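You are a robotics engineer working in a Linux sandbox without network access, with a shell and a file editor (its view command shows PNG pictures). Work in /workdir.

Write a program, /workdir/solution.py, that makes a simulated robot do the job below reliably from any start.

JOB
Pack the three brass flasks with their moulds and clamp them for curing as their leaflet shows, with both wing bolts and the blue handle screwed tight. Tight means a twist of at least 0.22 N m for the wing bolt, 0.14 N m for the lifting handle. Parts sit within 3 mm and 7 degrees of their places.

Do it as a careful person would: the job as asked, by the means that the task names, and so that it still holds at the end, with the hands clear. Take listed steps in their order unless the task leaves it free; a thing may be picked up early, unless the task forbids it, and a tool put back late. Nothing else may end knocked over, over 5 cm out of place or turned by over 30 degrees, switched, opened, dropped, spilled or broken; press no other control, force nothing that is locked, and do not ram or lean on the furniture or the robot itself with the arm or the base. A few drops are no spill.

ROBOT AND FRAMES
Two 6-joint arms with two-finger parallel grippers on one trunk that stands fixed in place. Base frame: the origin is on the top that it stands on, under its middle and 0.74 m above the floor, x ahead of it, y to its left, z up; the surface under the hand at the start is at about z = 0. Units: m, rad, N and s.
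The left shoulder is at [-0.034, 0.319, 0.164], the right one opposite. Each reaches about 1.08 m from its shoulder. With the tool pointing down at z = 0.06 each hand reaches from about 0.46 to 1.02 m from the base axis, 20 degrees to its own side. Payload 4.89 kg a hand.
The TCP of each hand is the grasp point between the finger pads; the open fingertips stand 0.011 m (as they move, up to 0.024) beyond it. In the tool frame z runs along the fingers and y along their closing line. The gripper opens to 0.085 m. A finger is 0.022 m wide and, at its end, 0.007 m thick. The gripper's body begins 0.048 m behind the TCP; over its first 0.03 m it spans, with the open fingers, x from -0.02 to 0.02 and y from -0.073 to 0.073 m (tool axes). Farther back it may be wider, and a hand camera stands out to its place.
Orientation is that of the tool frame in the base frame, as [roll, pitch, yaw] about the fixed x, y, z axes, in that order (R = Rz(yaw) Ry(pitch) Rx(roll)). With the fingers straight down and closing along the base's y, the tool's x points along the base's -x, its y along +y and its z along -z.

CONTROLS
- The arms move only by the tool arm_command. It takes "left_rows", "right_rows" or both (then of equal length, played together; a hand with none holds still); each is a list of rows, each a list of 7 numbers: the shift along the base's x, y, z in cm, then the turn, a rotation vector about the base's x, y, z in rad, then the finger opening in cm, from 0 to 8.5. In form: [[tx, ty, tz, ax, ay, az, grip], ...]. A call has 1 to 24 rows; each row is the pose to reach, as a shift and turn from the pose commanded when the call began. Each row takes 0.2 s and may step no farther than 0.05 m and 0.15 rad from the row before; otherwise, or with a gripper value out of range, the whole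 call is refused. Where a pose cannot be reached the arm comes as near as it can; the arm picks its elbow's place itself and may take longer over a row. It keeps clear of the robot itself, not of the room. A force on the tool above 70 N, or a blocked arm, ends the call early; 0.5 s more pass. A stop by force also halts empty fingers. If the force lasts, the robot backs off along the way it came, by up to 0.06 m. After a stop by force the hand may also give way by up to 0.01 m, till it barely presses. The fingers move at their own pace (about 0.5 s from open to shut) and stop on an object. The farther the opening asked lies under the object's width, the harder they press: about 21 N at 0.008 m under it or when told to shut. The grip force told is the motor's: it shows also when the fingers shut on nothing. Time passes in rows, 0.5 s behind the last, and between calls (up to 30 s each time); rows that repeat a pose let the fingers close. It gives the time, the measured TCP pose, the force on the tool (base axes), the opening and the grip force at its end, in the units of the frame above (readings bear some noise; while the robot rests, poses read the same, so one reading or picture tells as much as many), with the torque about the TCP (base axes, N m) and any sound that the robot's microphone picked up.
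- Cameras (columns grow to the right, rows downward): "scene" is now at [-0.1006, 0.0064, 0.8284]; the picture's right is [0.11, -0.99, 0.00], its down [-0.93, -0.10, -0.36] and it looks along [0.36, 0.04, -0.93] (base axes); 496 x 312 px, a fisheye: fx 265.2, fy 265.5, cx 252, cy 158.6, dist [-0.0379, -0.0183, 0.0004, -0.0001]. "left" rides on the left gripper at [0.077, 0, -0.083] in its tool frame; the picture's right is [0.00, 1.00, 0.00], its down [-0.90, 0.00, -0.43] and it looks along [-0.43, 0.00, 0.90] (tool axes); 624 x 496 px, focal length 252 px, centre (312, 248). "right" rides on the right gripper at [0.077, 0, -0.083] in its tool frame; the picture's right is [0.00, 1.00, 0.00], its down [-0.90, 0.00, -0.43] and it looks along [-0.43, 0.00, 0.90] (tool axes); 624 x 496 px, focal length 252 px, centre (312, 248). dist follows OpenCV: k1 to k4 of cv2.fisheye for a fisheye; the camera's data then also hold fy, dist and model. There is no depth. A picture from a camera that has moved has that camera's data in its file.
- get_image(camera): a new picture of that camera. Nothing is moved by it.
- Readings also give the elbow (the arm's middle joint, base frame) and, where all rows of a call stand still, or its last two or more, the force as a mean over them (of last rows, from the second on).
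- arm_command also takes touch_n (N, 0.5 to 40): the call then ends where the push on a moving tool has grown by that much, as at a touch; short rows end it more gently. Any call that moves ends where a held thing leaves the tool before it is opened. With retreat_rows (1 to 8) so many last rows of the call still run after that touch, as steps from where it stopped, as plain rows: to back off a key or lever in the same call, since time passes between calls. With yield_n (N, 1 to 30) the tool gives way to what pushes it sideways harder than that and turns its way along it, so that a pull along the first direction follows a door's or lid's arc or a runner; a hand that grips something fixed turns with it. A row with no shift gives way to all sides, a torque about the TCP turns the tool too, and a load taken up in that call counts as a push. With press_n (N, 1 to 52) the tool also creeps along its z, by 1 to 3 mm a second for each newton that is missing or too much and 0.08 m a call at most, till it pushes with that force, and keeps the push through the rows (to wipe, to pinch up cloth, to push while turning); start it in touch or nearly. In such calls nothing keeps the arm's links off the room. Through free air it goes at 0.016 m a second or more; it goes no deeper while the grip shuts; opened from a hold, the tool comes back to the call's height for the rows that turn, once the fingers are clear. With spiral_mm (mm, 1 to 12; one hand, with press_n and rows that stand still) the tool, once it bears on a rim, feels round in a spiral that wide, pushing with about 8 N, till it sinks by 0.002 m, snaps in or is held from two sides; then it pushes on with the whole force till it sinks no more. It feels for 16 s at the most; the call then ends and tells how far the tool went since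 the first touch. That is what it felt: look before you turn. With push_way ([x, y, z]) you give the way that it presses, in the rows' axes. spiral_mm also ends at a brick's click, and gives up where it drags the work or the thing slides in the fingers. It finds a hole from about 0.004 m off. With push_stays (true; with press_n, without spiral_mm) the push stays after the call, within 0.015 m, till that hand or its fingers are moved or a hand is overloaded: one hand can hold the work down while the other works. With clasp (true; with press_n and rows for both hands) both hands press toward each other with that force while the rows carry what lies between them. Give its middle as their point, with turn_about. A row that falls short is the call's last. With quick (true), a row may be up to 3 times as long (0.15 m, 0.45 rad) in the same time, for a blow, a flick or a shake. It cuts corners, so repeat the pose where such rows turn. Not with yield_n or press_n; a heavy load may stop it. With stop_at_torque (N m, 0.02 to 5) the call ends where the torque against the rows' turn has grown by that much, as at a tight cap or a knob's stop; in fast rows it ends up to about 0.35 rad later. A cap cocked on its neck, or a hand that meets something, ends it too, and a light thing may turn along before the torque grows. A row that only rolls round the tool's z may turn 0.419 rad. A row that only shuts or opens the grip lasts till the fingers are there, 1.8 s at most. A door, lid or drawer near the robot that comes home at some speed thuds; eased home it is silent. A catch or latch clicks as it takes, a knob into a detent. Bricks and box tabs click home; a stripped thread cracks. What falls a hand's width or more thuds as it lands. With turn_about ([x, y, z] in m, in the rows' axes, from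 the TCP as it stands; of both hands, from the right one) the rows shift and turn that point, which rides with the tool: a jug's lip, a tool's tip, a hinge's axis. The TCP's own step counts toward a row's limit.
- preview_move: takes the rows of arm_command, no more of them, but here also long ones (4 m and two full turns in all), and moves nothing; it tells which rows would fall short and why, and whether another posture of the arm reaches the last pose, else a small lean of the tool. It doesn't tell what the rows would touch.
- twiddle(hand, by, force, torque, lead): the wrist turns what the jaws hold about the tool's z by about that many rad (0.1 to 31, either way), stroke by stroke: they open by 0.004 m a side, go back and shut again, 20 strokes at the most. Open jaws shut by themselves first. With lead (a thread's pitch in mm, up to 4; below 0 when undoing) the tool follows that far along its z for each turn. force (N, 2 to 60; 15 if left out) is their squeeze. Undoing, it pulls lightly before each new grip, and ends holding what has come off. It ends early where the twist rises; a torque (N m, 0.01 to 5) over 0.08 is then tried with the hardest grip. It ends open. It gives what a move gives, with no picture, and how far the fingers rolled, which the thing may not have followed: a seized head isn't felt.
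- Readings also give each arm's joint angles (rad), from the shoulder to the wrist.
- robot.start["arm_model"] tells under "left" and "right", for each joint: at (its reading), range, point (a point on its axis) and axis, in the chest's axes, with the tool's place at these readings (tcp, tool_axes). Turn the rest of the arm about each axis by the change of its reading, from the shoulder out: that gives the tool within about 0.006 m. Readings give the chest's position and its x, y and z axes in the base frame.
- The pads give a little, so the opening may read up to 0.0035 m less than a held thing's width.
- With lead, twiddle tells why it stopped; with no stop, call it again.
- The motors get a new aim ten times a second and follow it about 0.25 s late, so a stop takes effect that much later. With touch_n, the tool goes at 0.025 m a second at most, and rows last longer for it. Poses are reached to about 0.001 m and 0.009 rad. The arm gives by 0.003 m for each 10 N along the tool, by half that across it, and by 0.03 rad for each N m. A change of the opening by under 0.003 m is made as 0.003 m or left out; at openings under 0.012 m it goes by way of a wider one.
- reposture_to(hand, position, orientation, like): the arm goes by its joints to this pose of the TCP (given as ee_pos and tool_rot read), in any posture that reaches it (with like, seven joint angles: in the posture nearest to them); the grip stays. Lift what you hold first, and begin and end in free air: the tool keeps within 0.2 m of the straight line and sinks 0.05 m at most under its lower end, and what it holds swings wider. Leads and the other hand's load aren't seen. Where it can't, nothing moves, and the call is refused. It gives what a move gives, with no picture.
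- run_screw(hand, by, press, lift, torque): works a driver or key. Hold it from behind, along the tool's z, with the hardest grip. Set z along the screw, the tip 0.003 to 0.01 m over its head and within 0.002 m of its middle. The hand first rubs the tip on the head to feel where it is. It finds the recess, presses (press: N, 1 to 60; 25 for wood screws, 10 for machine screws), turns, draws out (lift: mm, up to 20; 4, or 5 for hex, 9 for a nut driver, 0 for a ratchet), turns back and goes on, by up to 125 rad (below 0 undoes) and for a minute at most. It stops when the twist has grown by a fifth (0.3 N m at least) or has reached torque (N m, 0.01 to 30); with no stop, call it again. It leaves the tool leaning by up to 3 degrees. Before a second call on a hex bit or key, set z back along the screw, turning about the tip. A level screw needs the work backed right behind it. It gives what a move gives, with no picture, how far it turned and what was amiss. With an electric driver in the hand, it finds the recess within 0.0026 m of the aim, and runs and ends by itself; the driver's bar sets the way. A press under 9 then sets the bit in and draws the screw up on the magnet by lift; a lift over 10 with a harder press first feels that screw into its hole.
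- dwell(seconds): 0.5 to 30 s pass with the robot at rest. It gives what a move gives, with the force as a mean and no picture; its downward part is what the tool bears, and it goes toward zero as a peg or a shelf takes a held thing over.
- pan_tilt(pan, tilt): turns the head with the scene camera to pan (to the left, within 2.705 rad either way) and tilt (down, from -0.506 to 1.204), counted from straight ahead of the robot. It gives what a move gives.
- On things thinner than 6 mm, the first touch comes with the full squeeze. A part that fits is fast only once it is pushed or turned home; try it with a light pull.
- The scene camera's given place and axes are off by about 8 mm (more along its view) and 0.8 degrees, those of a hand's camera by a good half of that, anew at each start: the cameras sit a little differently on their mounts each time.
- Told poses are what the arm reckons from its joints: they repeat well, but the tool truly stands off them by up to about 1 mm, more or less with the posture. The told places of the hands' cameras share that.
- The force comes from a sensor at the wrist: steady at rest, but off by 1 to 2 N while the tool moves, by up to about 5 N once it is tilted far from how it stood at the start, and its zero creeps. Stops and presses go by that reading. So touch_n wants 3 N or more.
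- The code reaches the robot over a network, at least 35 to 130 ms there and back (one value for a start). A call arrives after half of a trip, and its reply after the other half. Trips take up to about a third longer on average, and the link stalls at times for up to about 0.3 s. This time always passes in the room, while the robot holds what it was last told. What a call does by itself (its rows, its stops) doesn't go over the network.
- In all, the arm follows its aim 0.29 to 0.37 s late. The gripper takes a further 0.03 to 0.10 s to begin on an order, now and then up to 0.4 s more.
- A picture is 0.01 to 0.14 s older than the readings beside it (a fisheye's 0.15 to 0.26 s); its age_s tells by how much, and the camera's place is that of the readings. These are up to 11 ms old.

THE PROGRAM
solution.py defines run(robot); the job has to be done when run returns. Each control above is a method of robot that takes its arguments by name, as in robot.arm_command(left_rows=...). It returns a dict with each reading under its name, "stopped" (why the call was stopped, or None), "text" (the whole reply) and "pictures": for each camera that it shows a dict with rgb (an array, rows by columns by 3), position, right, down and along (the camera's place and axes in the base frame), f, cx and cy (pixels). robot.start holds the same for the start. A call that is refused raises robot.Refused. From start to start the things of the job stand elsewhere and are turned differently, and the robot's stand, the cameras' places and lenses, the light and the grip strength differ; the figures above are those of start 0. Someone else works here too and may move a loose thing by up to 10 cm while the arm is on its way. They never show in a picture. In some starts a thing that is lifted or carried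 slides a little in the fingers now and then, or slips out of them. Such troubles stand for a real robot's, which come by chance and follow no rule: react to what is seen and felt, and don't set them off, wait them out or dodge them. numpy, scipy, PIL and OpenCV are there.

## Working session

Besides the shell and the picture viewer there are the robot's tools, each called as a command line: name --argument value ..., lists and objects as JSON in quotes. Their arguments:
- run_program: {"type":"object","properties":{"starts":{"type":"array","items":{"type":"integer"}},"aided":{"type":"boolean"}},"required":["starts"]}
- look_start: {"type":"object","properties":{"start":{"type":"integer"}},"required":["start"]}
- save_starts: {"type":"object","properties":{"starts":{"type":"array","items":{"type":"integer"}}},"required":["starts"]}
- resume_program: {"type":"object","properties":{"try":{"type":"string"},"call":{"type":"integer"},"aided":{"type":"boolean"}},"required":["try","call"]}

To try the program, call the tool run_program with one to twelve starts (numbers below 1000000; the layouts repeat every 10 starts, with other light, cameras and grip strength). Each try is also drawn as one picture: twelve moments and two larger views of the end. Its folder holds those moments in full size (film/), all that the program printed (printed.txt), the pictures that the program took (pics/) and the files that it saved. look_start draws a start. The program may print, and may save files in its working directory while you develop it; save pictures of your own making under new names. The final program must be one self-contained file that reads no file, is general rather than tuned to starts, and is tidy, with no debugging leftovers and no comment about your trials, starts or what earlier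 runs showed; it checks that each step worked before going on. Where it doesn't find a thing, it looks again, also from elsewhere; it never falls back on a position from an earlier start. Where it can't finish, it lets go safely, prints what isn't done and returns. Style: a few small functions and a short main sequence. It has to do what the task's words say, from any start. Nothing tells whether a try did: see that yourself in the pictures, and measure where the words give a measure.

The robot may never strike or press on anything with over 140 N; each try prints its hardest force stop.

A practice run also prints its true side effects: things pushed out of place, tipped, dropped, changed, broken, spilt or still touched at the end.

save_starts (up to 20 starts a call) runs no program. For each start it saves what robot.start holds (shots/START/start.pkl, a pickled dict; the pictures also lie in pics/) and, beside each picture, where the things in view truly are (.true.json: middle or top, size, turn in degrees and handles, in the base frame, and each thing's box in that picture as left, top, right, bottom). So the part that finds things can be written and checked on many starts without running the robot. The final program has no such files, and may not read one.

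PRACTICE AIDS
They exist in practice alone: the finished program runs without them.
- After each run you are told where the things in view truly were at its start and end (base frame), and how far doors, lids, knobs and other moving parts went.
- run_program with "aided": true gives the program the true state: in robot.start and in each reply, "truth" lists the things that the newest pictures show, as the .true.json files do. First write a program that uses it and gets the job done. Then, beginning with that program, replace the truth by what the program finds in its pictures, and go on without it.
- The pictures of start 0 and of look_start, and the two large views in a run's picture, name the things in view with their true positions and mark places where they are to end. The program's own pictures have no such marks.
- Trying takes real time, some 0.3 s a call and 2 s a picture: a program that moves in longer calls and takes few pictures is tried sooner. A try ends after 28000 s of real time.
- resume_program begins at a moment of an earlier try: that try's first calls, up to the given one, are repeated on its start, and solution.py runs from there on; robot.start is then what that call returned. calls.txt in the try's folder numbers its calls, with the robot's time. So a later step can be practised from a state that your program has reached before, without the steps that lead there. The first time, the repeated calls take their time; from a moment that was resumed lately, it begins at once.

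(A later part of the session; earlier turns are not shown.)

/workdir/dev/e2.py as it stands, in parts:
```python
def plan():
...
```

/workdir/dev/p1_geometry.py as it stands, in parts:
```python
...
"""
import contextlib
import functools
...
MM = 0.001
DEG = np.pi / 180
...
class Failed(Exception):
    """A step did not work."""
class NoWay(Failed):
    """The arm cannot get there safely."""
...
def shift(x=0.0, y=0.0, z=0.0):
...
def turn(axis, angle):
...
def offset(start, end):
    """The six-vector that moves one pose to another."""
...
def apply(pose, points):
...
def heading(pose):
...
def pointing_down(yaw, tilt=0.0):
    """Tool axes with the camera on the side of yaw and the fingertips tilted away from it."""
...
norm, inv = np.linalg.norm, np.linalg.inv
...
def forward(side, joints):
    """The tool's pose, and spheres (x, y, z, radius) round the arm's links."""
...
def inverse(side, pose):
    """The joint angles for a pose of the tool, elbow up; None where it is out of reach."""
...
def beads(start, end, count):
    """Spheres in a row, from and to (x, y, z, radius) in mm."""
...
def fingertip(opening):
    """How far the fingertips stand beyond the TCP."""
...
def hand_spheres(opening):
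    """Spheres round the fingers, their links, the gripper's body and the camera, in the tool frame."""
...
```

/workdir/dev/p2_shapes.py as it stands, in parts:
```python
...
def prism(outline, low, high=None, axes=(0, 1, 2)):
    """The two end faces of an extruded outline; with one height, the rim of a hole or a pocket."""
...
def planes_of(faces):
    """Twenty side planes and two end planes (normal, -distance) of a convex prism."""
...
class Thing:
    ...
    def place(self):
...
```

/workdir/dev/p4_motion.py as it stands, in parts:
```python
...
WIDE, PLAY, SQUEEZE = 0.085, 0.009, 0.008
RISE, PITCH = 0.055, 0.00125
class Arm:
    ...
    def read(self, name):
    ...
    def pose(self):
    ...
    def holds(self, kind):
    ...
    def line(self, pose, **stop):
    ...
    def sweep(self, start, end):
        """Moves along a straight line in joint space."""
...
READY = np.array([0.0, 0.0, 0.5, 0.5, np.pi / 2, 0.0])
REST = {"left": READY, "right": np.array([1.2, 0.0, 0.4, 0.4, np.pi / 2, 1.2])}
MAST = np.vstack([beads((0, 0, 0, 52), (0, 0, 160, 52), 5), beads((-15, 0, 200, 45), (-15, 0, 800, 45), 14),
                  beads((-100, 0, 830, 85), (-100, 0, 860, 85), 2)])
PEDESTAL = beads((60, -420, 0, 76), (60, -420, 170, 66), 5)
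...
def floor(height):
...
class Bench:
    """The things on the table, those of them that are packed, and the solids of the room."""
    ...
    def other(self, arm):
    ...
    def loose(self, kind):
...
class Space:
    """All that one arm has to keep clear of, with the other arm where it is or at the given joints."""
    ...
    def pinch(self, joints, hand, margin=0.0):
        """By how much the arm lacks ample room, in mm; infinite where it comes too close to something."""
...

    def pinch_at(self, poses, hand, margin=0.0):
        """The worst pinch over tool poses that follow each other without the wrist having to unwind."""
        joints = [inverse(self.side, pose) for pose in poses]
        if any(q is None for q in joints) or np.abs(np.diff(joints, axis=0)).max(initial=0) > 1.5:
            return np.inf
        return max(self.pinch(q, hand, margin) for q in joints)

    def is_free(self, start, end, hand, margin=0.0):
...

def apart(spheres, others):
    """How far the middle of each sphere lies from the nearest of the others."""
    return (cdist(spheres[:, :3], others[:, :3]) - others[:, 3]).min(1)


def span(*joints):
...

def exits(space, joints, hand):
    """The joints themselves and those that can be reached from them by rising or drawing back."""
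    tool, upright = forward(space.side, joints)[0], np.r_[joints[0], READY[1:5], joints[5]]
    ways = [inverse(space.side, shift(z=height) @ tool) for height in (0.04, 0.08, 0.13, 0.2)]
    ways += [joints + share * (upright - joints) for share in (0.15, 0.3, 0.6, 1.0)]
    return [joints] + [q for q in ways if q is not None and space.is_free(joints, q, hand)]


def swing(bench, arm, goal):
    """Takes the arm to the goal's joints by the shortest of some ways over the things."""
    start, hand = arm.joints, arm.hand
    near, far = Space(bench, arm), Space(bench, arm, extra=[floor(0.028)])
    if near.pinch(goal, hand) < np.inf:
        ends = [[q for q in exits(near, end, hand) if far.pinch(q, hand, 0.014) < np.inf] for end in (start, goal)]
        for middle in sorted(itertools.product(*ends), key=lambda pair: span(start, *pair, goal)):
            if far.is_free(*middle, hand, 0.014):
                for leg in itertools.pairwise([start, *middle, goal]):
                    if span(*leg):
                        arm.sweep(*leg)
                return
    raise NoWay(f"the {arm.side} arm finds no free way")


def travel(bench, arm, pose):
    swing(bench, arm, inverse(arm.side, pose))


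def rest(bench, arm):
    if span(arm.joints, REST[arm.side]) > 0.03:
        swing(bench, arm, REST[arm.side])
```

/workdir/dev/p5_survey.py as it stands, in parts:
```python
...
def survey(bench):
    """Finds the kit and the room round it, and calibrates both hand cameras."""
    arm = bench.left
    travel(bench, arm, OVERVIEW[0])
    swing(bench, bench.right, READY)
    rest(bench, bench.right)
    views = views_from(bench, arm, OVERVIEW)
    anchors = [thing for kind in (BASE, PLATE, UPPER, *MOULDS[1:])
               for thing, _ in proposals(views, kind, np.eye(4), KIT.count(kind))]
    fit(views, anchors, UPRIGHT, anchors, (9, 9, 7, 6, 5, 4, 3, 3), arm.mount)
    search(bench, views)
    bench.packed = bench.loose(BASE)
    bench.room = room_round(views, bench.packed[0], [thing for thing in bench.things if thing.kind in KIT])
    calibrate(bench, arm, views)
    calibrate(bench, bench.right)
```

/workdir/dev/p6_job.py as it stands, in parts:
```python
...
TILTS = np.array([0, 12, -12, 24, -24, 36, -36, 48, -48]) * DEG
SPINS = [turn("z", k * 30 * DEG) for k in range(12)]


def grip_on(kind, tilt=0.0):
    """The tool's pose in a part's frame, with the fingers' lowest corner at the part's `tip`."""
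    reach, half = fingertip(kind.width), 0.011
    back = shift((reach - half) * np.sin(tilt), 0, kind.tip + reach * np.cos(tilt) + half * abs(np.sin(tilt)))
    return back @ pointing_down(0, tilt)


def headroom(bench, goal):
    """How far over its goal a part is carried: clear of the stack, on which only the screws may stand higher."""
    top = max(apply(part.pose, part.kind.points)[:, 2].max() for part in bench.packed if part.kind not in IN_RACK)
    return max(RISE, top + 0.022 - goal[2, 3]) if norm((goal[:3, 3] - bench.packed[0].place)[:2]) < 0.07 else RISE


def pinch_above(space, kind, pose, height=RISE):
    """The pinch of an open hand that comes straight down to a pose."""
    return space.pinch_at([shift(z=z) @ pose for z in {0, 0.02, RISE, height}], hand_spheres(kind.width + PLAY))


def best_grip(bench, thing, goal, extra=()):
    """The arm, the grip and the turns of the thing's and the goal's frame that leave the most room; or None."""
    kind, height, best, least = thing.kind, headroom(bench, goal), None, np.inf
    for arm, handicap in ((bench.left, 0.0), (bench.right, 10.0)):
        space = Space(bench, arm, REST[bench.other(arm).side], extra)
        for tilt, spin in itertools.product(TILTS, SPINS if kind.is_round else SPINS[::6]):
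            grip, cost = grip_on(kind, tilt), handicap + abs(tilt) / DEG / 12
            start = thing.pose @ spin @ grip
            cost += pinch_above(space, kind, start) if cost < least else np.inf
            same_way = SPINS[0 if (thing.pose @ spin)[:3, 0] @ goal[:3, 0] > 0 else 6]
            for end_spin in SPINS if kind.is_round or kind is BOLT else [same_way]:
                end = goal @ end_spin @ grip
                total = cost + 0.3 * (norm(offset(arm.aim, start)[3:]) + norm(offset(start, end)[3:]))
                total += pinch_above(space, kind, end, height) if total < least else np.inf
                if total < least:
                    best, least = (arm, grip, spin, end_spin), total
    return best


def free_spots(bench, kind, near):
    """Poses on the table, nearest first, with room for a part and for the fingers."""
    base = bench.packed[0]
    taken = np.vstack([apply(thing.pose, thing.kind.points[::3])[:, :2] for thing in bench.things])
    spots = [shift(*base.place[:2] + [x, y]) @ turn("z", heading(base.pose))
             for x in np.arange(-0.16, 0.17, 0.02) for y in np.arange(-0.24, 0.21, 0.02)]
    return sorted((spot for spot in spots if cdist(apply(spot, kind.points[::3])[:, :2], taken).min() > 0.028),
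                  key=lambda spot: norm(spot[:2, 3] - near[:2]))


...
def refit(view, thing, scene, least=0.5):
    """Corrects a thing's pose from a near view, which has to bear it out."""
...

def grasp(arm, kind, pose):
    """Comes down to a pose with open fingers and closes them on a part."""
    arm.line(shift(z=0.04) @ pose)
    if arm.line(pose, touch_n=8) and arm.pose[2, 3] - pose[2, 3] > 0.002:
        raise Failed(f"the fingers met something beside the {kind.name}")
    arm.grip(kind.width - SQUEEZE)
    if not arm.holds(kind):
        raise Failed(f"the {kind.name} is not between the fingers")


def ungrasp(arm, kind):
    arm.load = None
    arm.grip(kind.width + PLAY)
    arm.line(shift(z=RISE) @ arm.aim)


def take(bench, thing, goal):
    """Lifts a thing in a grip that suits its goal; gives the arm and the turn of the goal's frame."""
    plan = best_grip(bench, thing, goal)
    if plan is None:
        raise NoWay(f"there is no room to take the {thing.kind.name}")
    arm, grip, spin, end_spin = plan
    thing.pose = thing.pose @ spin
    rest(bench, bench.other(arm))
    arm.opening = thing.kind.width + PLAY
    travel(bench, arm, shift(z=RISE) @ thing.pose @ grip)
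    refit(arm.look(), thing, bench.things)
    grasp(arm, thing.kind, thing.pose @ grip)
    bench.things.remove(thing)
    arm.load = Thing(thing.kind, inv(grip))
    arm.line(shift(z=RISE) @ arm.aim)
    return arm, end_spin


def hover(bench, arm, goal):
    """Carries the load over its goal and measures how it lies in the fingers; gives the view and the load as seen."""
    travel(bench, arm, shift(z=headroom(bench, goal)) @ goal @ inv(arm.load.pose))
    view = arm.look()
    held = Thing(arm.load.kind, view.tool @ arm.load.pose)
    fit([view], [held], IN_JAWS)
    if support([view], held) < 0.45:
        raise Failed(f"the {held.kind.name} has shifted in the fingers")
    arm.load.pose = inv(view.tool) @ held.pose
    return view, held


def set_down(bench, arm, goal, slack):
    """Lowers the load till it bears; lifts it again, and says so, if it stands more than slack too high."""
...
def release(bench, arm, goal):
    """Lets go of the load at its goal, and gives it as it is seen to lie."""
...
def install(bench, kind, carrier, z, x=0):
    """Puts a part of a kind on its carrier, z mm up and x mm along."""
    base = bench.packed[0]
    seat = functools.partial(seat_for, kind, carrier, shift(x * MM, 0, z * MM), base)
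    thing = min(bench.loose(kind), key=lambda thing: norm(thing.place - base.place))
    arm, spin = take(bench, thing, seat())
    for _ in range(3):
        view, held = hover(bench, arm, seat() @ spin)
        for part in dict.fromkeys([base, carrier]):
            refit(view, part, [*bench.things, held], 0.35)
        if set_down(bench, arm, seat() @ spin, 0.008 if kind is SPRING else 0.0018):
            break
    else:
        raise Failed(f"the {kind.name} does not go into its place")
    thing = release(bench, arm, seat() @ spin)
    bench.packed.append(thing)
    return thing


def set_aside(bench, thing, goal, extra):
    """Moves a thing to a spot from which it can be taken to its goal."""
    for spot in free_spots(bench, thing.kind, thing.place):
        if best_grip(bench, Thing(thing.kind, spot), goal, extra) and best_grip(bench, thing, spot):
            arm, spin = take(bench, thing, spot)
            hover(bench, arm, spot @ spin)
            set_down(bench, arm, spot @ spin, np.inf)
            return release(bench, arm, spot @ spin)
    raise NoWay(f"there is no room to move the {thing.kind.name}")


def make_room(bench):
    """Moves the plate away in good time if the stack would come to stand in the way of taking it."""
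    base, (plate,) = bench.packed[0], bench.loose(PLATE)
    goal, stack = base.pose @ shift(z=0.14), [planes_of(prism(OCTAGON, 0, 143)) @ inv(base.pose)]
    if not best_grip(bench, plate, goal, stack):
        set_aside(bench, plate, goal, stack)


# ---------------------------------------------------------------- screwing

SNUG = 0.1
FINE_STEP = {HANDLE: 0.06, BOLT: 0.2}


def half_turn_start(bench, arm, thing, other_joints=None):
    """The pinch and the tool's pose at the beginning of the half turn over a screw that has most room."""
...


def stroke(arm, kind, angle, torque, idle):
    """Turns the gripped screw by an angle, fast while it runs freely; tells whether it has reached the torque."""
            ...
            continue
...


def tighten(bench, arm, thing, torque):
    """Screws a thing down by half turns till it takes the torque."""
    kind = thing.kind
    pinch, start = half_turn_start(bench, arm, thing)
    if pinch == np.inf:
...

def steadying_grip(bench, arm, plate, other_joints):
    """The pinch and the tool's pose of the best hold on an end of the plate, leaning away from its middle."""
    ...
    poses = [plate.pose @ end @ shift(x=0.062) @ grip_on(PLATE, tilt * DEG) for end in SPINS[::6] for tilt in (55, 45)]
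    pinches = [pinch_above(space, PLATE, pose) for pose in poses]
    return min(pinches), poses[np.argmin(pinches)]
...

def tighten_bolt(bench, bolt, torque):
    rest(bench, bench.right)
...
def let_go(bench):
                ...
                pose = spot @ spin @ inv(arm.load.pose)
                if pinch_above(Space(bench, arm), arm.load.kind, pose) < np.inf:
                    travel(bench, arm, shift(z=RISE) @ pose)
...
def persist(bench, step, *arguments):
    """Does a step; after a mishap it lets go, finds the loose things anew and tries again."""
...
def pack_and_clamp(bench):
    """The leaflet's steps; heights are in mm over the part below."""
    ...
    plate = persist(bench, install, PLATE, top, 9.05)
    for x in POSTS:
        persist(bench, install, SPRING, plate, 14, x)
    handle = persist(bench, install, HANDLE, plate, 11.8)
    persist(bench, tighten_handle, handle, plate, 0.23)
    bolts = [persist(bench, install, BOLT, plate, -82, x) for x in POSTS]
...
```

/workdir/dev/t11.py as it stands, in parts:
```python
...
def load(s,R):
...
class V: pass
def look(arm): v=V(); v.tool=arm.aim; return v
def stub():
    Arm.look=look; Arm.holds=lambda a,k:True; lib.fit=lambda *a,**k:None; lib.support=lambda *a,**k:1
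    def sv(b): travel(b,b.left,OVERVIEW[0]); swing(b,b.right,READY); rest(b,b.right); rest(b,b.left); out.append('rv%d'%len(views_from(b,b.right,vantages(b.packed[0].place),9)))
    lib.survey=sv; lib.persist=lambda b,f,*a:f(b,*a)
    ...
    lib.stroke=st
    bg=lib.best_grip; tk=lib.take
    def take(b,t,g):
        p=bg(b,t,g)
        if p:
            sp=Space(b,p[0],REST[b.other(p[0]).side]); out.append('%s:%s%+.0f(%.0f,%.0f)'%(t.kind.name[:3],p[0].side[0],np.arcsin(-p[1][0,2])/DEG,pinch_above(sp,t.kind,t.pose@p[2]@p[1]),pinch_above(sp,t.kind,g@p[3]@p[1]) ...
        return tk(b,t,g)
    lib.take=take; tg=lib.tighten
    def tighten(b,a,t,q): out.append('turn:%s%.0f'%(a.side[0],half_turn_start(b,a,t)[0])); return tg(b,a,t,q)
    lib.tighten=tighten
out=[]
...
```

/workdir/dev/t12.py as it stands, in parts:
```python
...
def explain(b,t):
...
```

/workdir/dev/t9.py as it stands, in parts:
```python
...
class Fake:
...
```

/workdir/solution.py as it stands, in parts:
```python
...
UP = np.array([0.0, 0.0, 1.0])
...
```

View /workdir/tmp/a.png

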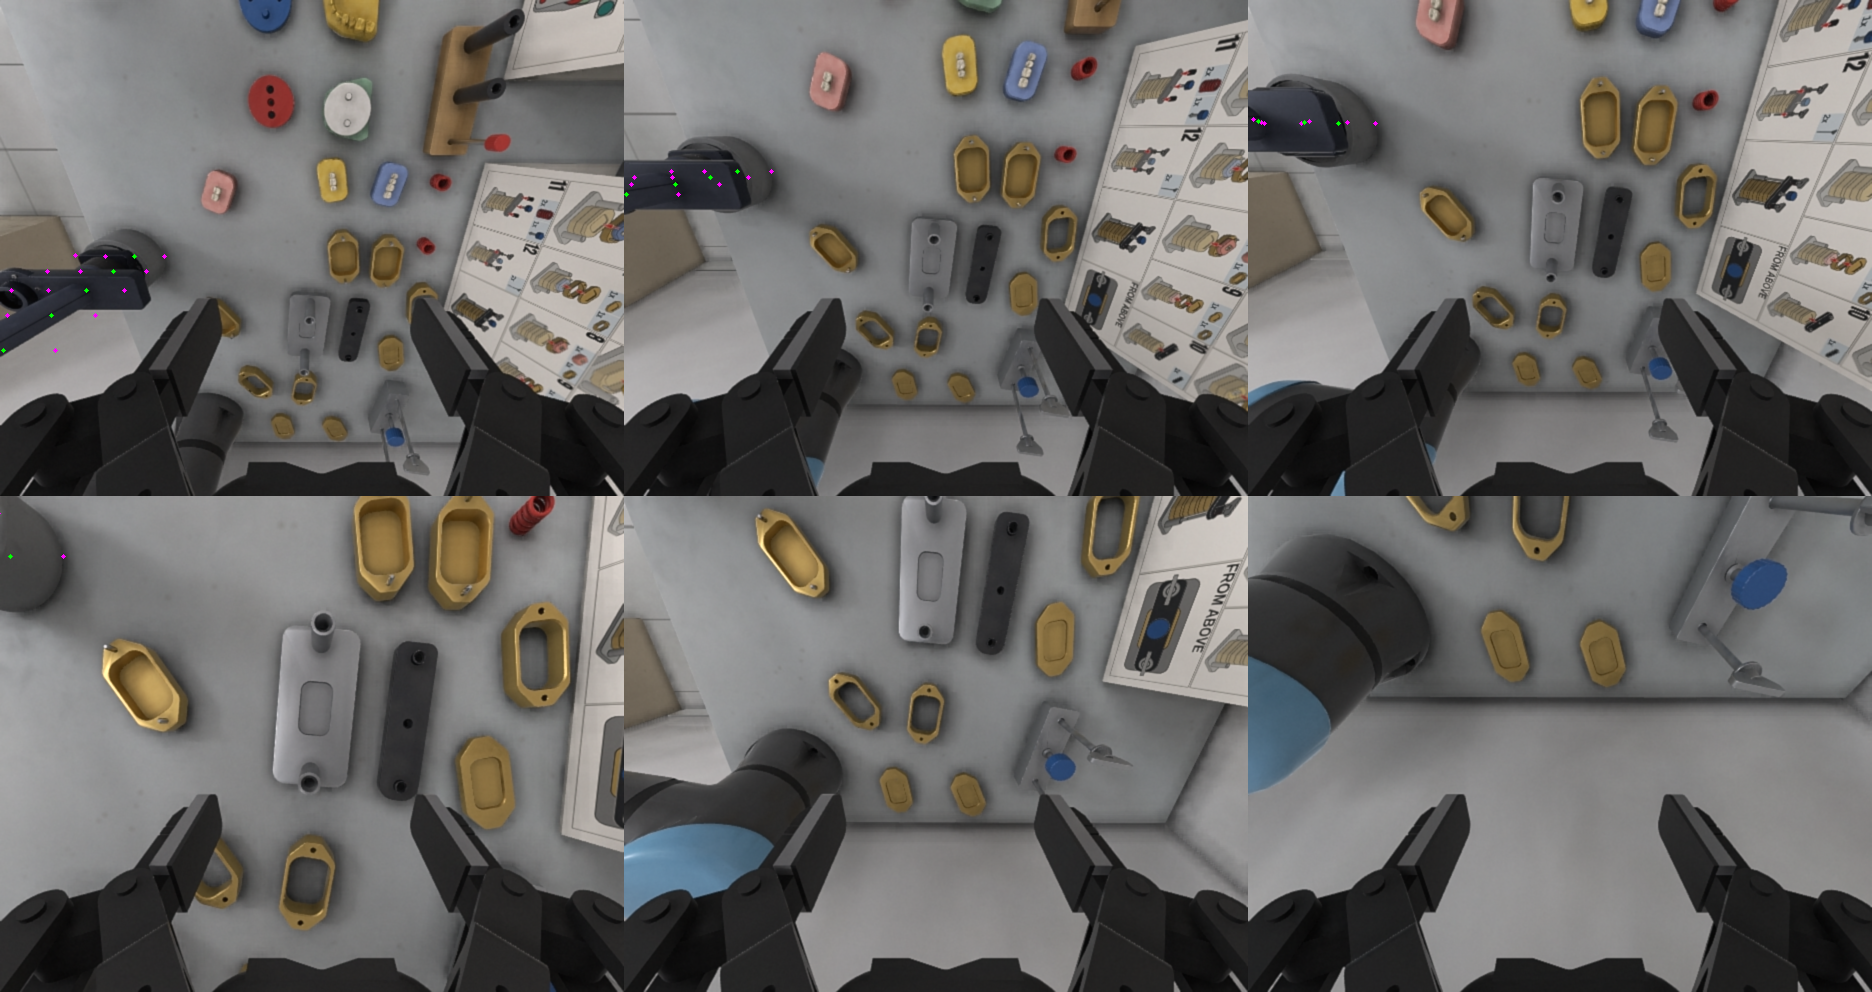

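```bash
cd /workdir/dev; python3 - <<'E'
s=open('p4_motion.py').read()
s=s.replace("MAST = np.vstack([beads((0, 0, 0, 52), (0, 0, 160, 52), 5), beads((-15, 0, 200, 45), (-15, 0, 800, 45), 14),\n                  beads((-100, 0, 830, 85), (-100, 0, 860, 85), 2)])",
"MAST = np.vstack([beads((0, 0, 0, 52), (0, 0, 60, 52), 3), beads((55, 0, 105, 32), (-60, 0, 105, 40), 5),\n                  beads((15, 0, 120, 38), (-240, 0, 730, 38), 18), beads((-100, 0, 840, 85), (-200, 0, 840, 85), 2)])")
s=s.replace('''        return max(self.pinch(q, hand, margin) for q in joints)
''','''        worst = 0.0
        for q in joints:
            worst = max(worst, self.pinch(q, hand)) if worst < np.inf else worst
        return worst
''').replace("def pinch_at(self, poses, hand, margin=0.0):","def pinch_at(self, poses, hand):")
open('p4_motion.py','w').write(s)
s=open('p6_job.py').read()
a=s.index("TILTS = "); b=s.index("def free_spots")
s=s[:a]+'''SPINS = [turn("z", k * 30 * DEG) for k in range(12)]
Plan = collections.namedtuple("Plan", "arm grip opening spin end_spin")


def grip_on(kind, tilt=0.0):
    """The tool's pose in a part's frame, with the fingers' lowest corner at the part's `tip`."""
    reach, half = fingertip(kind.width), 0.011
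    back = shift((reach - half) * np.sin(tilt), 0, kind.tip + reach * np.cos(tilt) + half * abs(np.sin(tilt)))
    return back @ pointing_down(0, tilt)


def grips(kind):
    """Ways to hold a part, plainest first: a cost, the tool's pose in the part's frame and the opening to come with."""
    shifts = [(0, 0), (12, 0), (-12, 0)] if kind in (LOWER, UPPER, LID, PLATE) else [(0, 0)]
    shifts += [(x, 6) for x, _ in shifts if kind in (LOWER, UPPER)]
    ways = [(abs(tilt) / 12 + abs(x) / 4 + z / 2 + 30 / play, shift(x * MM, 0, z * MM) @ grip_on(kind, tilt * DEG),
             kind.width + play * MM) for tilt in range(-48, 49, 8) for x, z in shifts for play in (9, 5)]
    return sorted(ways, key=lambda way: way[0])


def headroom(bench, goal):
    """How far over its goal a part is carried: clear of the stack, on which only the screws may stand higher."""
    top = max(apply(part.pose, part.kind.points)[:, 2].max() for part in bench.packed if part.kind not in IN_RACK)
    return max(RISE, top + 0.022 - goal[2, 3]) if norm((goal[:3, 3] - bench.packed[0].place)[:2]) < 0.07 else RISE


def pinch_above(space, pose, opening, height=RISE):
    """The pinch of an open hand that comes straight down to a pose."""
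    return space.pinch_at([shift(z=z) @ pose for z in sorted({0, 0.018, 0.036, RISE, height})], hand_spheres(opening))


def best_plan(bench, thing, goal, extra=()):
    """The way to take a thing to its goal that leaves the most room, with turns of their frames; or None."""
    kind, height, best, least = thing.kind, headroom(bench, goal), None, np.inf
    for arm, handicap in ((bench.left, 0.0), (bench.right, 12.0)):
        space = Space(bench, arm, REST[bench.other(arm).side], extra)
        for (cost, grip, opening), spin in itertools.product(grips(kind), SPINS if kind.is_round else SPINS[::6]):
            start = thing.pose @ spin @ grip
            cost += handicap + 0.3 * norm(offset(arm.aim, start)[3:])
            if cost >= least or (cost := cost + pinch_above(space, start, opening)) >= least:
                continue
            same_way = SPINS[0 if (thing.pose @ spin)[:3, 0] @ goal[:3, 0] > 0 else 6]
            for end_spin in SPINS if kind.is_round or kind is BOLT else [same_way]:
                end = goal @ end_spin @ grip
                total = cost + 0.3 * norm(offset(start, end)[3:])
                if total < least and (total := total + pinch_above(space, end, kind.width + PLAY, height)) < least:
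                    best, least = Plan(arm, grip, opening, spin, end_spin), total
    return best


'''+s[b:]
a=s.index("def take(bench"); b=s.index("def hover(")
s=s[:a]+'''def take(bench, thing, plan):
    """Looks at a thing from just above, grips it and lifts it."""
    arm, thing.pose = plan.arm, thing.pose @ plan.spin
    rest(bench, bench.other(arm))
    arm.opening = plan.opening
    travel(bench, arm, shift(z=RISE) @ thing.pose @ plan.grip)
    refit(arm.look(), thing, bench.things)
    grasp(arm, thing.kind, thing.pose @ plan.grip)
    bench.things.remove(thing)
    arm.load = Thing(thing.kind, inv(plan.grip))
    arm.line(shift(z=RISE) @ arm.aim)


def take_one(bench, kind, goal):
    """Lifts the part of a kind that lies nearest to the stack and can be got at; gives the plan."""
    for thing in sorted(bench.loose(kind), key=lambda thing: norm(thing.place - bench.packed[0].place)):
        if plan := best_plan(bench, thing, goal):
            take(bench, thing, plan)
            return plan
    raise NoWay(f"there is no room to take the {kind.name}")


'''+s[b:]
s=s.replace('''    thing = min(bench.loose(kind), key=lambda thing: norm(thing.place - base.place))
    arm, spin = take(bench, thing, seat())
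''','''    arm, *_, spin = take_one(bench, kind, seat())
''')
s=s.replace('''        if best_grip(bench, Thing(thing.kind, spot), goal, extra) and best_grip(bench, thing, spot):
            arm, spin = take(bench, thing, spot)
            hover(bench, arm, spot @ spin)
            set_down(bench, arm, spot @ spin, np.inf)
            return release(bench, arm, spot @ spin)
''','''        if best_plan(bench, Thing(thing.kind, spot), goal, extra) and (plan := best_plan(bench, thing, spot)):
            take(bench, thing, plan)
            hover(bench, plan.arm, spot @ plan.end_spin)
            set_down(bench, plan.arm, spot @ plan.end_spin, np.inf)
            return release(bench, plan.arm, spot @ plan.end_spin)
''').replace("if not best_grip(","if not best_plan(")
s=s.replace("pinch_above(space, PLATE, pose)","pinch_above(space, pose, PLATE.width + PLAY)").replace("pinch_above(Space(bench, arm), arm.load.kind, pose)","pinch_above(Space(bench, arm), pose, arm.load.kind.width + PLAY)")
open('p6_job.py','w').write(s)
s=open('p1_geometry.py').read().replace("import contextlib","import collections\nimport contextlib"); open('p1_geometry.py','w').write(s)
s=open('t11.py').read()
a=s.index("    bg=lib.best_grip"); b=s.index("    lib.take=take")
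s=s[:a]+'''    tk=lib.take
    def take(b,t,p):
        sp=Space(b,p[0],REST[b.other(p[0]).side]); tl=np.arcsin(-p[1][0,2]); d=(p.grip-grip_on(t.kind,tl))[:3,3]*1000; pin=pinch_above(sp,t.pose@p.spin@p.grip,p.opening)
        out.append(t.kind.name[:3]+('R' if p[0].side=='right' else '')+('%+.0f'%(tl/DEG) if abs(tl)>.01 else '')+('x%.0f'%d[0] if abs(d[0])>1 else '')+('^' if d[2]>1 else '')+('n' if p.opening<t.kind.width+.008 else '')+('(%.0f)'%pin if pin>2.5 else ''))
        return tk(b,t,p)
'''+s[b:]
s=s.replace("def sv(b): travel(b,b.left,OVERVIEW[0]); swing(b,b.right,READY); rest(b,b.right);","def sv(b): room=b.room; b.room=Bench(b.left.robot).room; travel(b,b.left,OVERVIEW[0]); swing(b,b.right,READY); rest(b,b.right); b.room=room;")
open('t11.py','w').write(s)
E
cat > par.sh <<'E'
export OMP_NUM_THREADS=1 OPENBLAS_NUM_THREADS=1; cd /workdir/dev; (timeout 560 python3 $1 ${2:-0 1 2 3 4} > ../tmp/o1.txt 2>&1 & timeout 560 python3 $1 ${3:-5 6 7 8 9} > ../tmp/o2.txt 2>&1; wait); cat ../tmp/o1.txt ../tmp/o2.txt
E
bash par.sh t11.py
```

```text
0 FAIL the right arm finds no free way t 303 cpu 20 rv7 low yel upp lid low blu upp lid-24 low pin upp lid+8 pre-48 spr spr han+8(7)
1 FAIL the right arm finds no free way t 262 cpu 21 rv4 low yel upp-8 lid low blu upp lid-8 low pin upp lid+8 pre+24 spr spr han(3)
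2 FAIL there is no room for both hands at the plate t 258 cpu 17 rv4 low yel upp lid low-8^ blu upp lid-8 low pin upp lid-16 pre spr spr han+8(7)
3 FAIL the right arm finds no free way t 279 cpu 19 rv7 low yel-8 upp lid low blu-8 upp lid+16 low pin upp lid-16 pre spr spr han+8(7)
4 FAIL there is no room for both hands at the plate t 260 cpu 22 rv4 low yel upp lid low blu upp lid+8 low pin-8 upp lid+8 pre spr spr+8 han+8(6)
5 FAIL the right arm finds no free way t 257 cpu 20 rv4 low yel upp lid low blu upp lid low pin+32 upp lid pre-8 spr spr han(3)
6 FAIL the right arm finds no free way t 229 cpu 19 rv8 low yel upp-24 lid-16 low blu uppR-40x-12(10) lidR+24 low pin upp lidR(35)
7 FAIL there is no room for both hands at the plate t 280 cpu 18 rv7 low yel upp lid low blu upp lid low-24 pin upp lid+24 pre+8 spr spr han+8(6)
8 FAIL there is no room to take the lid t 193 cpu 17 rv7 low yel upp lid low blu upp lid+8 low-16 pin upp
9 FAIL there is no room for both hands at the plate t 270 cpu 18 rv4 low yel upp lid low-48 blu upp lid low pin upp lid+16 pre spr spr han+8(6)
```

```bash
cd /workdir/dev; cat > t14.py <<'E'
from t12 import *
stub(); sw=lib.swing
def swing(b,arm,goal):
    try: sw(b,arm,goal)
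    except NoWay:
        if len(b.packed)>1:
            near,far=Space(b,arm),Space(b,arm,extra=[floor(.028)]); h=arm.hand
            for nm,q in(('start',arm.joints),('goal',goal)):
                print('   ',nm,q,None if q is None else (worst(b,near,forward(arm.side,q)[0],h),[round(far.pinch(e,h,.014)) if far.pinch(e,h,.014)<np.inf else 'inf' for e in exits(near,q,h)]))
        raise
lib.swing=swing; th=lib.tighten_handle
def tighten_handle(b,h,p,t):
    for arm in b.arms:
        o=b.other(arm); pin,start=half_turn_start(b,arm,h,REST[o.side]); print('   screw',arm.side,pin,worst(b,Space(b,arm,REST[o.side]),start,hand_spheres(.043)))
        sp=Space(b,o,inverse(arm.side,start))
        for e in SPINS[::6]: print('      hold',['%d %s'%(tl,worst(b,sp,p.pose@e@shift(x=.062)@grip_on(PLATE,tl*DEG),hand_spheres(.047))) for tl in (30,45,55,70)])
    th(b,h,p,t)
lib.tighten_handle=tighten_handle; to=lib.take_one
def take_one(b,k,g):
    try: return to(b,k,g)
    except NoWay:
        for t in b.loose(k): explain(b,t)
        print([(t.kind.name,t.place.round(3),round(heading(t.pose)/DEG)) for t in b.things if t.kind in(RACK,HANDLE,BOLT)]); raise
lib.take_one=take_one; import t12; t12.TILTS=np.arange(-24,25,8)*DEG
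for s in map(int,sys.argv[1:]):
    R=Fake(s); b=load(s,R); print(s)
    try: pack_and_clamp(b)
    except Failed as e: print('  ',e)
E
bash par.sh t14.py "0 2" "6 8"
```

```text
0
   screw left 0.08546650917047134 han/fin7 2.34
      hold ['30 robot/link22 -0.56', '45 robot/link21 -0.72', '55 robot/link20 -0.92', '70 robot/link18 -0.56']
      hold ['30 robot/cam 1.41', '45 robot/link15 1.66', '55 robot/link15 1.41', '70 self/fin41 -0.39']
   screw right inf wall/link12 1.02
      hold ['30 robot/cam 0.22', '45 robot/cam 1.60', '55 pre/fin12 2.34', '70 x']
      hold ['30 robot/link30 -0.33', '45 robot/link21 -0.66', '55 x', '70 x']
    start [ 1.2    -0.      0.4     0.4     1.5708  1.2   ] ('wall/link12 2.08', [0, 0, 0, 5, 11])
    goal [-0.5117 -0.8529  2.4506  1.2053  0.8715 -2.1422] ('robot/link15 1.62', [19, 19, 17, 13, 12, 'inf'])
   the right arm finds no free way
2
   screw left 0.028674682205620073 han/fin7 2.34
      hold ['30 robot/body 1.75', '45 x', '55 x', '70 x']
      hold ['30 robot/link30 -0.41', '45 robot/link20 -0.34', '55 robot/link19 -0.49', '70 x']
   screw right inf wall/link12 0.66
      hold ['30 robot/link23 -0.55', '45 robot/link21 -0.55', '55 robot/link20 -0.27', '70 x']
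      hold ['30 robot/cam 0.35', '45 robot/cam 1.67', '55 pre/fin12 2.34', '70 x']
   there is no room for both hands at the plate
6
    start [ 1.2    -0.      0.4     0.4     1.5708  1.2   ] ('robot/body 2.51', [0, 0, 0, 5, 11])
    goal [-1.6357 -0.513   2.6541  2.141   1.5708 -0.3435] ('upp/link3 1.13', ['inf', 'inf', 'inf', 'inf', 'inf'])
   lid [ 0.179 -0.65   0.   ] 106
     l 0 
     l 6 
     r 0 -24 wall/body 0.00 | -16 wall/link34 0.33 | -8 upp/link3 1.10 | +0 upp/link3 1.13
     r 6 +0 wall/cam 0.50 | +8 wall/cam 0.00 | +16 wall/cam 0.00 | +24 wall/body 0.00
[('handle', array([ 0.448, -0.557,  0.027]), -177), ('rack', array([ 0.449, -0.558,  0.   ]), -112), ('wing bolt', array([ 0.468, -0.509,  0.004]), -112), ('wing bolt', array([ 0.429, -0.606,  0.004]), -112)]
   the right arm finds no free way
8
   lid [ 0.406 -0.404  0.   ] -97
     l 0 -24 han/fin26 0.08 | -16 han/fin26 0.76 | -8 win/fin41 1.11 | +0 win/fin41 1.04
     l 6 +0 win/fin27 1.04 | +8 win/fin27 1.11 | +16 han/fin40 0.76 | +24 han/fin40 0.08
     r 0 -24 han/fin26 0.08 | -16 han/fin26 0.76 | -8 win/fin41 1.11 | +0 wall/link25 0.69 | +8 wall/link25 0.24 | +16 wall/link25 0.00 | +24 wall/link24 0.00
     r 6 -24 wall/link24 0.00 | -16 wall/link25 0.00 | -8 wall/link25 0.24 | +0 wall/link25 0.69 | +8 win/fin27 1.11 | +16 han/fin40 0.76 | +24 han/fin40 0.08
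[('handle', array([ 0.487, -0.367,  0.027]), -174), ('rack', array([ 0.487, -0.368,  0.   ]), -100), ('wing bolt', array([ 0.496, -0.317,  0.004]), -100), ('wing bolt', array([ 0.478, -0.419,  0.004]), -100)]
   there is no room to take the lid
```

```bash
cd /workdir/dev; python3 - <<'E'
s=open('p4_motion.py').read()
a=s.index("def exits(");
s=s[:a]+'''def exits(space, joints, hand):
    """The joints themselves and those that can be reached from them by rising or drawing back."""
    tool, upright = forward(space.side, joints)[0], np.r_[joints[0], READY[1:5], joints[5]]
    ways = [inverse(space.side, shift(z=height) @ tool) for height in (0.04, 0.08, 0.13, 0.2)]
    ways += [joints + share * (upright - joints) for share in (0.15, 0.3, 0.6, 1.0)]
    return [tuple(joints)] + [tuple(q) for q in ways if q is not None and space.is_free(joints, q, hand)]


def route(bench, arm, goal):
    """The shortest of some ways over the things to the goal's joints, with a wide margin if there is one."""
    start, hand = arm.joints, arm.hand
    near, far = Space(bench, arm), Space(bench, arm, extra=[floor(0.028)])
    if near.pinch(goal, hand) < np.inf:
        ends = exits(near, start, hand), exits(near, goal, hand)
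        for margin in (0.014, 0.004):
            is_free = functools.cache(lambda a, b: far.is_free(np.array(a), np.array(b), hand, margin))
            firsts, lasts = ([q for q in end if is_free(q, q)] for end in ends)
            ways = [(a, *hub, b) for a in firsts for b in lasts for hub in ([], [tuple(READY)])]
            for way in sorted(ways, key=lambda way: span(start, *way, goal)):
                if all(is_free(*leg) for leg in itertools.pairwise(way)):
                    return [start, *way, goal]
    raise NoWay(f"the {arm.side} arm finds no free way")


def swing(bench, arm, goal):
    for leg in itertools.pairwise(route(bench, arm, goal)):
        if span(*leg):
            arm.sweep(*leg)


def travel(bench, arm, pose):
    swing(bench, arm, inverse(arm.side, pose))


def rest(bench, arm):
    if span(arm.joints, REST[arm.side]) > 0.03:
        swing(bench, arm, REST[arm.side])
'''
open('p4_motion.py','w').write(s)
s=open('p5_survey.py').read().replace("    swing(bench, bench.right, READY)\n","    swing(bench, bench.right, READY)\n"); open('p5_survey.py','w').write(s)
s=open('p6_job.py').read()
s=s.replace('"arm grip opening spin end_spin")','"cost arm grip opening aside spin end_spin")')
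a=s.index("def grips(kind)"); b=s.index("def free_spots")
s=s[:a]+'''@functools.cache
def grips(kind):
    """Ways to take a part, plainest first: cost, the tool's pose in the part's frame, opening, sideways approach."""
    shifts = [(x, z) for x in ((0, 12, -12) if kind in (LOWER, UPPER, LID, PLATE) else [0])
              for z in ((0, 6) if kind in (LOWER, UPPER) else [0])]
    asides = [0] if kind in IN_RACK else (0, 35, -35)
    ways = [(abs(tilt) / 12 + abs(x) / 4 + z / 2 + (9 - play) / 1.5 + abs(aside) / 10,
             shift(x * MM, 0, z * MM) @ grip_on(kind, tilt * DEG), kind.width + play * MM, aside * MM)
            for tilt, (x, z), play, aside in itertools.product(range(-48, 49, 8), shifts, (9, 5), asides)]
    return sorted(ways, key=lambda way: way[0])


def approach(pose, aside=0.0, height=RISE):
    """The tool's poses on its way up from a grip: straight at first, then also along the fingers' closing line."""
    return [pose] + [shift(z=0.02 + share * (height - 0.02)) @ pose @ shift(y=share * aside) for share in (0, 0.3, 0.6, 1)]


def headroom(bench, goal):
    """How far over its goal a part is carried: clear of the stack, on which only the screws may stand higher."""
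    top = max(apply(part.pose, part.kind.points)[:, 2].max() for part in bench.packed if part.kind not in IN_RACK)
    return max(RISE, top + 0.022 - goal[2, 3]) if norm((goal[:3, 3] - bench.packed[0].place)[:2]) < 0.07 else RISE


def best_plan(bench, thing, goal, extra=()):
    """The way to take a thing to its goal that leaves the most room, with turns of their frames; or None."""
    kind, height, best, least = thing.kind, headroom(bench, goal), None, np.inf
    for arm, handicap in ((bench.left, 0.0), (bench.right, 12.0)):
        space = Space(bench, arm, REST[bench.other(arm).side], extra)
        for (cost, grip, opening, aside), spin in itertools.product(grips(kind), SPINS[::1 if kind.is_round else 6]):
            if cost + handicap >= least:
                break
            path, hand = approach(thing.pose @ spin @ grip, aside), hand_spheres(opening)
            cost += handicap + 0.3 * norm(offset(arm.aim, path[0])[3:]) + space.pinch_at(path, hand)
            if cost >= least or not space.has_exit(path[-1], hand):
                continue
            same_way = SPINS[0 if (thing.pose @ spin)[:3, 0] @ goal[:3, 0] > 0 else 6]
            for end_spin in SPINS if kind.is_round or kind is BOLT else [same_way]:
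                end = approach(goal @ end_spin @ grip, height=height)
                total = cost + 0.3 * norm(offset(path[0], end[0])[3:])
                if total < least and (total := total + space.pinch_at(end, hand_spheres(kind.width + PLAY))) < least:
                    best, least = Plan(total, arm, grip, opening, aside, spin, end_spin), total
    return best


def hardship(bench, thing):
    """The cost of taking a thing once the flasks stand at their full height."""
    base = bench.packed[0]
    plan = best_plan(bench, thing, base.pose @ shift(z=0.15), [planes_of(prism(OCTAGON, 0, 143)) @ inv(base.pose)])
    return plan.cost if plan else np.inf


'''+s[b:]
a=s.index("def grasp(arm"); b=s.index("def hover(")
s=s[:a]+'''def grasp(arm, kind, pose):
    """Comes down to a pose with open fingers and closes them on a part."""
    for stage in (shift(z=0.02) @ pose, pose):
        if arm.line(stage, touch_n=8) and arm.pose[2, 3] - pose[2, 3] > 0.002:
            raise Failed(f"the fingers met something beside the {kind.name}")
    arm.grip(kind.width - SQUEEZE)
    if not arm.holds(kind):
        raise Failed(f"the {kind.name} is not between the fingers")


def ungrasp(arm, kind):
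    arm.load = None
    arm.grip(kind.width + PLAY)
    arm.line(shift(z=RISE) @ arm.aim)


def take(bench, thing, plan):
    """Looks at a thing from just above, grips it and lifts it."""
    arm, thing.pose = plan.arm, thing.pose @ plan.spin
    rest(bench, bench.other(arm))
    arm.opening = plan.opening
    travel(bench, arm, approach(thing.pose @ plan.grip, plan.aside)[-1])
    refit(arm.look(), thing, bench.things)
    grasp(arm, thing.kind, thing.pose @ plan.grip)
    bench.things.remove(thing)
    arm.load = Thing(thing.kind, inv(plan.grip))
    arm.play([offset(arm.aim, pose) for pose in approach(arm.aim, plan.aside)])


def take_one(bench, kind, goal):
    """Lifts a part of a kind, first those that the growing stack would hem in; gives the plan."""
    things = bench.loose(kind)
    if len(things) > 1 and kind in (LOWER, UPPER, LID):
        things.sort(key=lambda thing: -hardship(bench, thing))
    for thing in things:
        if plan := best_plan(bench, thing, goal):
            take(bench, thing, plan)
            return plan
    raise NoWay(f"there is no room to take the {kind.name}")


'''+s[b:]
s=s.replace("    arm, *_, spin = take_one(bench, kind, seat())\n","    plan = take_one(bench, kind, seat())\n    arm, spin = plan.arm, plan.end_spin\n")
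a=s.index("def set_aside("); b=s.index("# ---------------------------------------------------------------- screwing")
s=s[:a]+'''def make_room(bench):
    """Moves the plate away in good time if the stack would come to stand in the way of taking it."""
    (plate,) = bench.loose(PLATE)
    if hardship(bench, plate) > 5:
        for spot in free_spots(bench, PLATE, plate.place):
            if hardship(bench, Thing(PLATE, spot)) < 4 and (plan := best_plan(bench, plate, spot)):
                take(bench, plate, plan)
                hover(bench, plan.arm, spot @ plan.end_spin)
                set_down(bench, plan.arm, spot @ plan.end_spin, np.inf)
                return release(bench, plan.arm, spot @ plan.end_spin)


'''+s[b:]
a=s.index("def half_turn_start("); b=s.index("def stroke(")
s=s[:a]+'''def half_turn_start(space, thing):
    """The pinch and the tool's first pose of the half turn over a screw that has the most room."""
    options, hand = [(np.inf, None)], hand_spheres(thing.kind.width + PLAY)
    for spin in SPINS:
        start = shift(*thing.place) @ spin @ grip_on(thing.kind)
        pinch = space.pinch_at([start @ turn("z", angle) for angle in np.linspace(-0.2, np.pi + 0.2, 9)], hand)
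        if pinch < np.inf:
            options.append((pinch + abs(inverse(space.side, start)[5] + np.pi / 2), start))
    return min(options, key=lambda option: option[0])


'''+s[b:]
s=s.replace("half_turn_start(bench, arm, thing)","half_turn_start(Space(bench, arm), thing)")
a=s.index("def steadying_grip("); b=s.index("def tighten_bolt")
s=s[:a]+'''def steadying_hold(bench, handle, springs):
    """The right hand's pose on one of the springs that leaves the left hand most room to turn the handle."""
    space, hand = Space(bench, bench.right, REST["left"]), hand_spheres(SPRING.width + PLAY)
    best, least = None, np.inf
    for tilt, spring, spin in itertools.product((50, -50, 38, -38), springs, SPINS):
        pose = shift(*spring.place + 0.02 * np.cross(UP, spring.place - handle.place)) @ spin @ grip_on(SPRING, tilt * DEG)
        pinch = space.pinch_at(approach(pose), hand)
        if pinch < least - 2:
            pinch += half_turn_start(Space(bench, bench.left, inverse("right", pose)), handle)[0]
            if pinch < least:
                best, least = pose, pinch
    if best is None:
        raise NoWay("there is no room for both hands at the plate")
    return best


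def tighten_handle(bench, handle, springs, torque):
    """The left hand screws the handle in, while the right one holds a spring on its collar so the plate cannot turn."""
    hold = steadying_hold(bench, handle, springs)
    rest(bench, bench.left)
    bench.right.opening = SPRING.width + PLAY
    travel(bench, bench.right, shift(z=RISE) @ hold)
    grasp(bench.right, SPRING, hold)
    tighten(bench, bench.left, handle, torque)
    rest(bench, bench.left)
    ungrasp(bench.right, SPRING)


'''+s[b:]
s=s.replace('''    for x in POSTS:
        persist(bench, install, SPRING, plate, 14, x)
''','''    springs = [persist(bench, install, SPRING, plate, 14, x) for x in POSTS]
''').replace("tighten_handle, handle, plate, 0.23","tighten_handle, handle, springs, 0.23")
s=s.replace("pinch_above(Space(bench, arm), pose, arm.load.kind.width + PLAY)","Space(bench, arm).pinch_at(approach(pose), hand_spheres(arm.load.kind.width + PLAY))")
open('p6_job.py','w').write(s)
s=open('p4_motion.py').read()
s=s.replace('''def apart(spheres''','''    def has_exit(self, pose, hand):
        joints = inverse(self.side, pose)
        return any(self.pinch(q, hand, 0.014) < np.inf for q in exits(self, joints, hand))


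def apart(spheres''').replace("[1:])\n\n\n    def has_exit","[1:])\n\n    def has_exit")
s=s.replace('''    return [tuple(joints)] + [tuple(q) for q in ways if q is not None and space.is_free(joints, q, hand)]''','''    return (tuple(q) for q in [joints, *ways] if q is not None and (q is joints or space.is_free(joints, q, hand)))''')
s=s.replace("ends = exits(near, start, hand), exits(near, goal, hand)","ends = [list(exits(near, joints, hand)) for joints in (start, goal)]")
open('p4_motion.py','w').write(s)
s=open('t11.py').read()
s=s.replace("sp=Space(b,p[0],REST[b.other(p[0]).side]); tl=np.arcsin(-p[1][0,2])","sp=Space(b,p.arm,REST[b.other(p.arm).side]); tl=np.arcsin(-p.grip[0,2])").replace("pin=pinch_above(sp,t.pose@p.spin@p.grip,p.opening)","pin=sp.pinch_at(approach(t.pose@p.spin@p.grip,p.aside),hand_spheres(p.opening))").replace("p[0].side","p.arm.side").replace("+('^'","+('s' if p.aside else '')+('^'").replace("half_turn_start(b,a,t)[0]","half_turn_start(Space(b,a),t)[0]")
s=s.replace("    lib.tighten=tighten","""    lib.tighten=tighten; sh=lib.steadying_hold
    def hold(b,h,s): p=sh(b,h,s); out.append('hold y%.2f lean%.0f tilt%.0f cam%s (%.0f)'%(p[1,3]-h.place[1],np.arctan2(-p[1,2],-p[0,2])/DEG,np.arccos(-p[2,2])/DEG,'low' if p[2,0]<0 else 'up',Space(b,b.right,REST['left']).pinch_at(approach(p),hand_spheres(.029)))); return p
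    lib.steadying_hold=hold""")
open('t11.py','w').write(s)
E
bash par.sh t11.py
```

```text
0 ok t 466 cpu 27 rv7 low yel upp lid-24 low blu upp lid+8 low pin-8 upp lid pre-48 spr spr han+8(7) hold y-0.06 lean-30 tilt50 camlow (0) turn:l3 win win-24 turn:l2 turn:l2 turn:l2
1 ok t 416 cpu 26 rv4 low yel-8 upp lid+8 low blu upp lid+8 low pin upp lid pre+24 spr spr han(3) hold y-0.07 lean-30 tilt50 camlow (0) turn:l3 win win-16 turn:l2 turn:l2 turn:l2
2 ok t 412 cpu 26 rv4 low+8^ yel upp lid-8 low blu upp lid-16 low pin upp lid pre spr spr han+8(7) hold y-0.07 lean-90 tilt38 camlow (5) turn:l5 win-8 win-24 turn:l2 turn:l2 turn:l2
3 ok t 434 cpu 25 rv7 low yel-8 upp lid+16 low blu-8 upp lid+8 low pin upp lid pre spr spr han+8(7) hold y-0.07 lean-30 tilt50 camlow (0) turn:l3 win win-24 turn:l2 turn:l2 turn:l2
4 ok t 417 cpu 25 rv4 low yel upp lid+8 low blu upp lid+8 low pin-8 upp lid pre spr+8 spr han+8(6) hold y-0.07 lean-30 tilt50 camlow (0) turn:l3 win win+24 turn:l2 turn:l2 turn:l2
5 ok t 414 cpu 26 rv4 low yel upp lid low blu upp lid low pin+32 upp lid pre-8 spr spr han(3) hold y-0.06 lean-30 tilt50 camlow (0) turn:l3 win win+16 turn:l2 turn:l2 turn:l2
6 FAIL there is no room to turn the wing bolt t 413 cpu 35 rv8 low yel uppR-40(13) lidR low blu upp-24 lidR-24 low pin upp lid+8 pre spr+8 spr hanR(3) hold y0.06 lean150 tilt50 camlow (0) turn:l15 winR+8 winR+16 turn:linf
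7 ok t 447 cpu 28 rv7 low-24 yel upp lid+24 low blu upp lid low pin upp lid pre-8 spr spr han+8(6) hold y-0.06 lean-30 tilt50 camlow (0) turn:l3 win win+24 turn:l2 turn:l2 turn:l2
8 ok t 434 cpu 29 rv7 low+16 yel upp lid+8s(13) low blu upp lid low pin upp lid+8 pre-24 spr spr han+8(7) hold y-0.07 lean-30 tilt50 camlow (0) turn:l3 win win-24 turn:l2 turn:l2 turn:l2
9 ok t 410 cpu 24 rv4 low+32x12 yel upp lid-16 low blu upp lid low pin upp lid pre spr spr han+8(6) hold y-0.07 lean-90 tilt38 camlow (0) turn:l5 win win+24 turn:l2 turn:l2 turn:l2
```

```bash
cd /workdir/dev; cat > t14.py <<'E'
from t12 import *
stub()
R=Fake(6); b=load(6,R)
try: pack_and_clamp(b)
except Failed as e: print('  ',e)
print(b.packed[0].place,heading(b.packed[0].pose)/DEG)
for t in b.packed[-3:]:
    print(t.kind.name,t.place,norm(t.place[:2]-[.06,.42]),norm(t.place[:2]-[.06,-.42]))
    for arm in b.arms:
        sp=Space(b,arm,REST[b.other(arm).side]); P=[shift(*t.place)@s@grip_on(t.kind) for s in SPINS]
        print('  ',arm.side,half_turn_start(sp,t)[0],[worst(b,sp,p,hand_spheres(t.kind.width+PLAY)) for p in P[::2]],inverse(arm.side,P[3]),inverse(arm.side,shift(z=.055)@P[3]))
pickle.dump([(t.kind.name,t.pose) for t in b.packed],open('../tmp/packed6.pkl','wb'))
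E
OMP_NUM_THREADS=1 python3 t14.py; python3 - <<'E'
import pickle,numpy as np
d=pickle.load(open('/workdir/shots/6/start.pkl','rb'))
for j in d['arm_model']['left'].get('joints',d['arm_model']['left']): print(j if isinstance(j,str) else (j['range']),end=' ')
E
```

```text
   there is no room to turn the wing bolt
[ 0.2851 -0.3621  0.    ] -79.37601113131298
handle [ 0.2851 -0.3621  0.1507] 0.813823734696272 0.23246296946617692
   left 2.1723004030417514 ['han/fin6 2.34', 'han/fin6 2.26', 'han/fin6 2.34', 'han/fin6 2.34', 'han/fin6 2.26', 'x'] [ 1.1251  0.82    0.7403  1.5603  1.5708 -0.4457] [ 1.1251  0.8389  0.5653  1.4041  1.5708 -0.4457]
   right 0.16111360924172424 ['win/link3 2.27', 'han/fin6 2.26', 'win/link3 2.27', 'win/link3 2.27', 'han/fin6 2.26', 'win/link3 2.27'] [-0.3625 -0.7904  2.3738  1.5834  1.5708  1.2083] [-0.3625 -0.781   2.231   1.45    1.5708  1.2083]
wing bolt [ 0.2962 -0.421   0.0582] 0.8735770019717202 0.23619140609495984
   left inf ['x', 'x', 'x', 'x', 'x', 'x'] None None
   right 8.966022365916936 ['robot/link15 1.55', 'robot/link15 1.55', 'robot/link15 1.55', 'robot/link15 1.55', 'robot/link15 1.55', 'robot/link15 1.55'] [-0.6077 -0.7754  2.3545  1.5791  1.5708  0.9631] [-0.6077 -0.7654  2.2114  1.446   1.5708  0.9631]
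wing bolt [ 0.2741 -0.3031  0.0582] 0.7541194235929856 0.24390557427150505
   left 2.1515355750675855 ['han/fin32 1.90', 'win/fin7 2.32', 'table/link0 2.65', 'han/fin18 1.90', 'win/fin7 2.32', 'x'] [ 1.1043  0.6357  1.0417  1.6774  1.5708 -0.4665] [ 1.1043  0.6297  0.911   1.5407  1.5708 -0.4665]
   right 0.08179392092310334 ['x', 'win/fin7 2.32', 'table/link0 2.65', 'han/fin18 1.90', 'win/fin7 2.32', 'table/link0 2.65'] [-0.0818 -0.7446  2.3467  1.6021  1.5708  1.489 ] [-0.0818 -0.7384  2.2045  1.4661  1.5708  1.489 ]
at range point axis slides tcp tool_axes 
```

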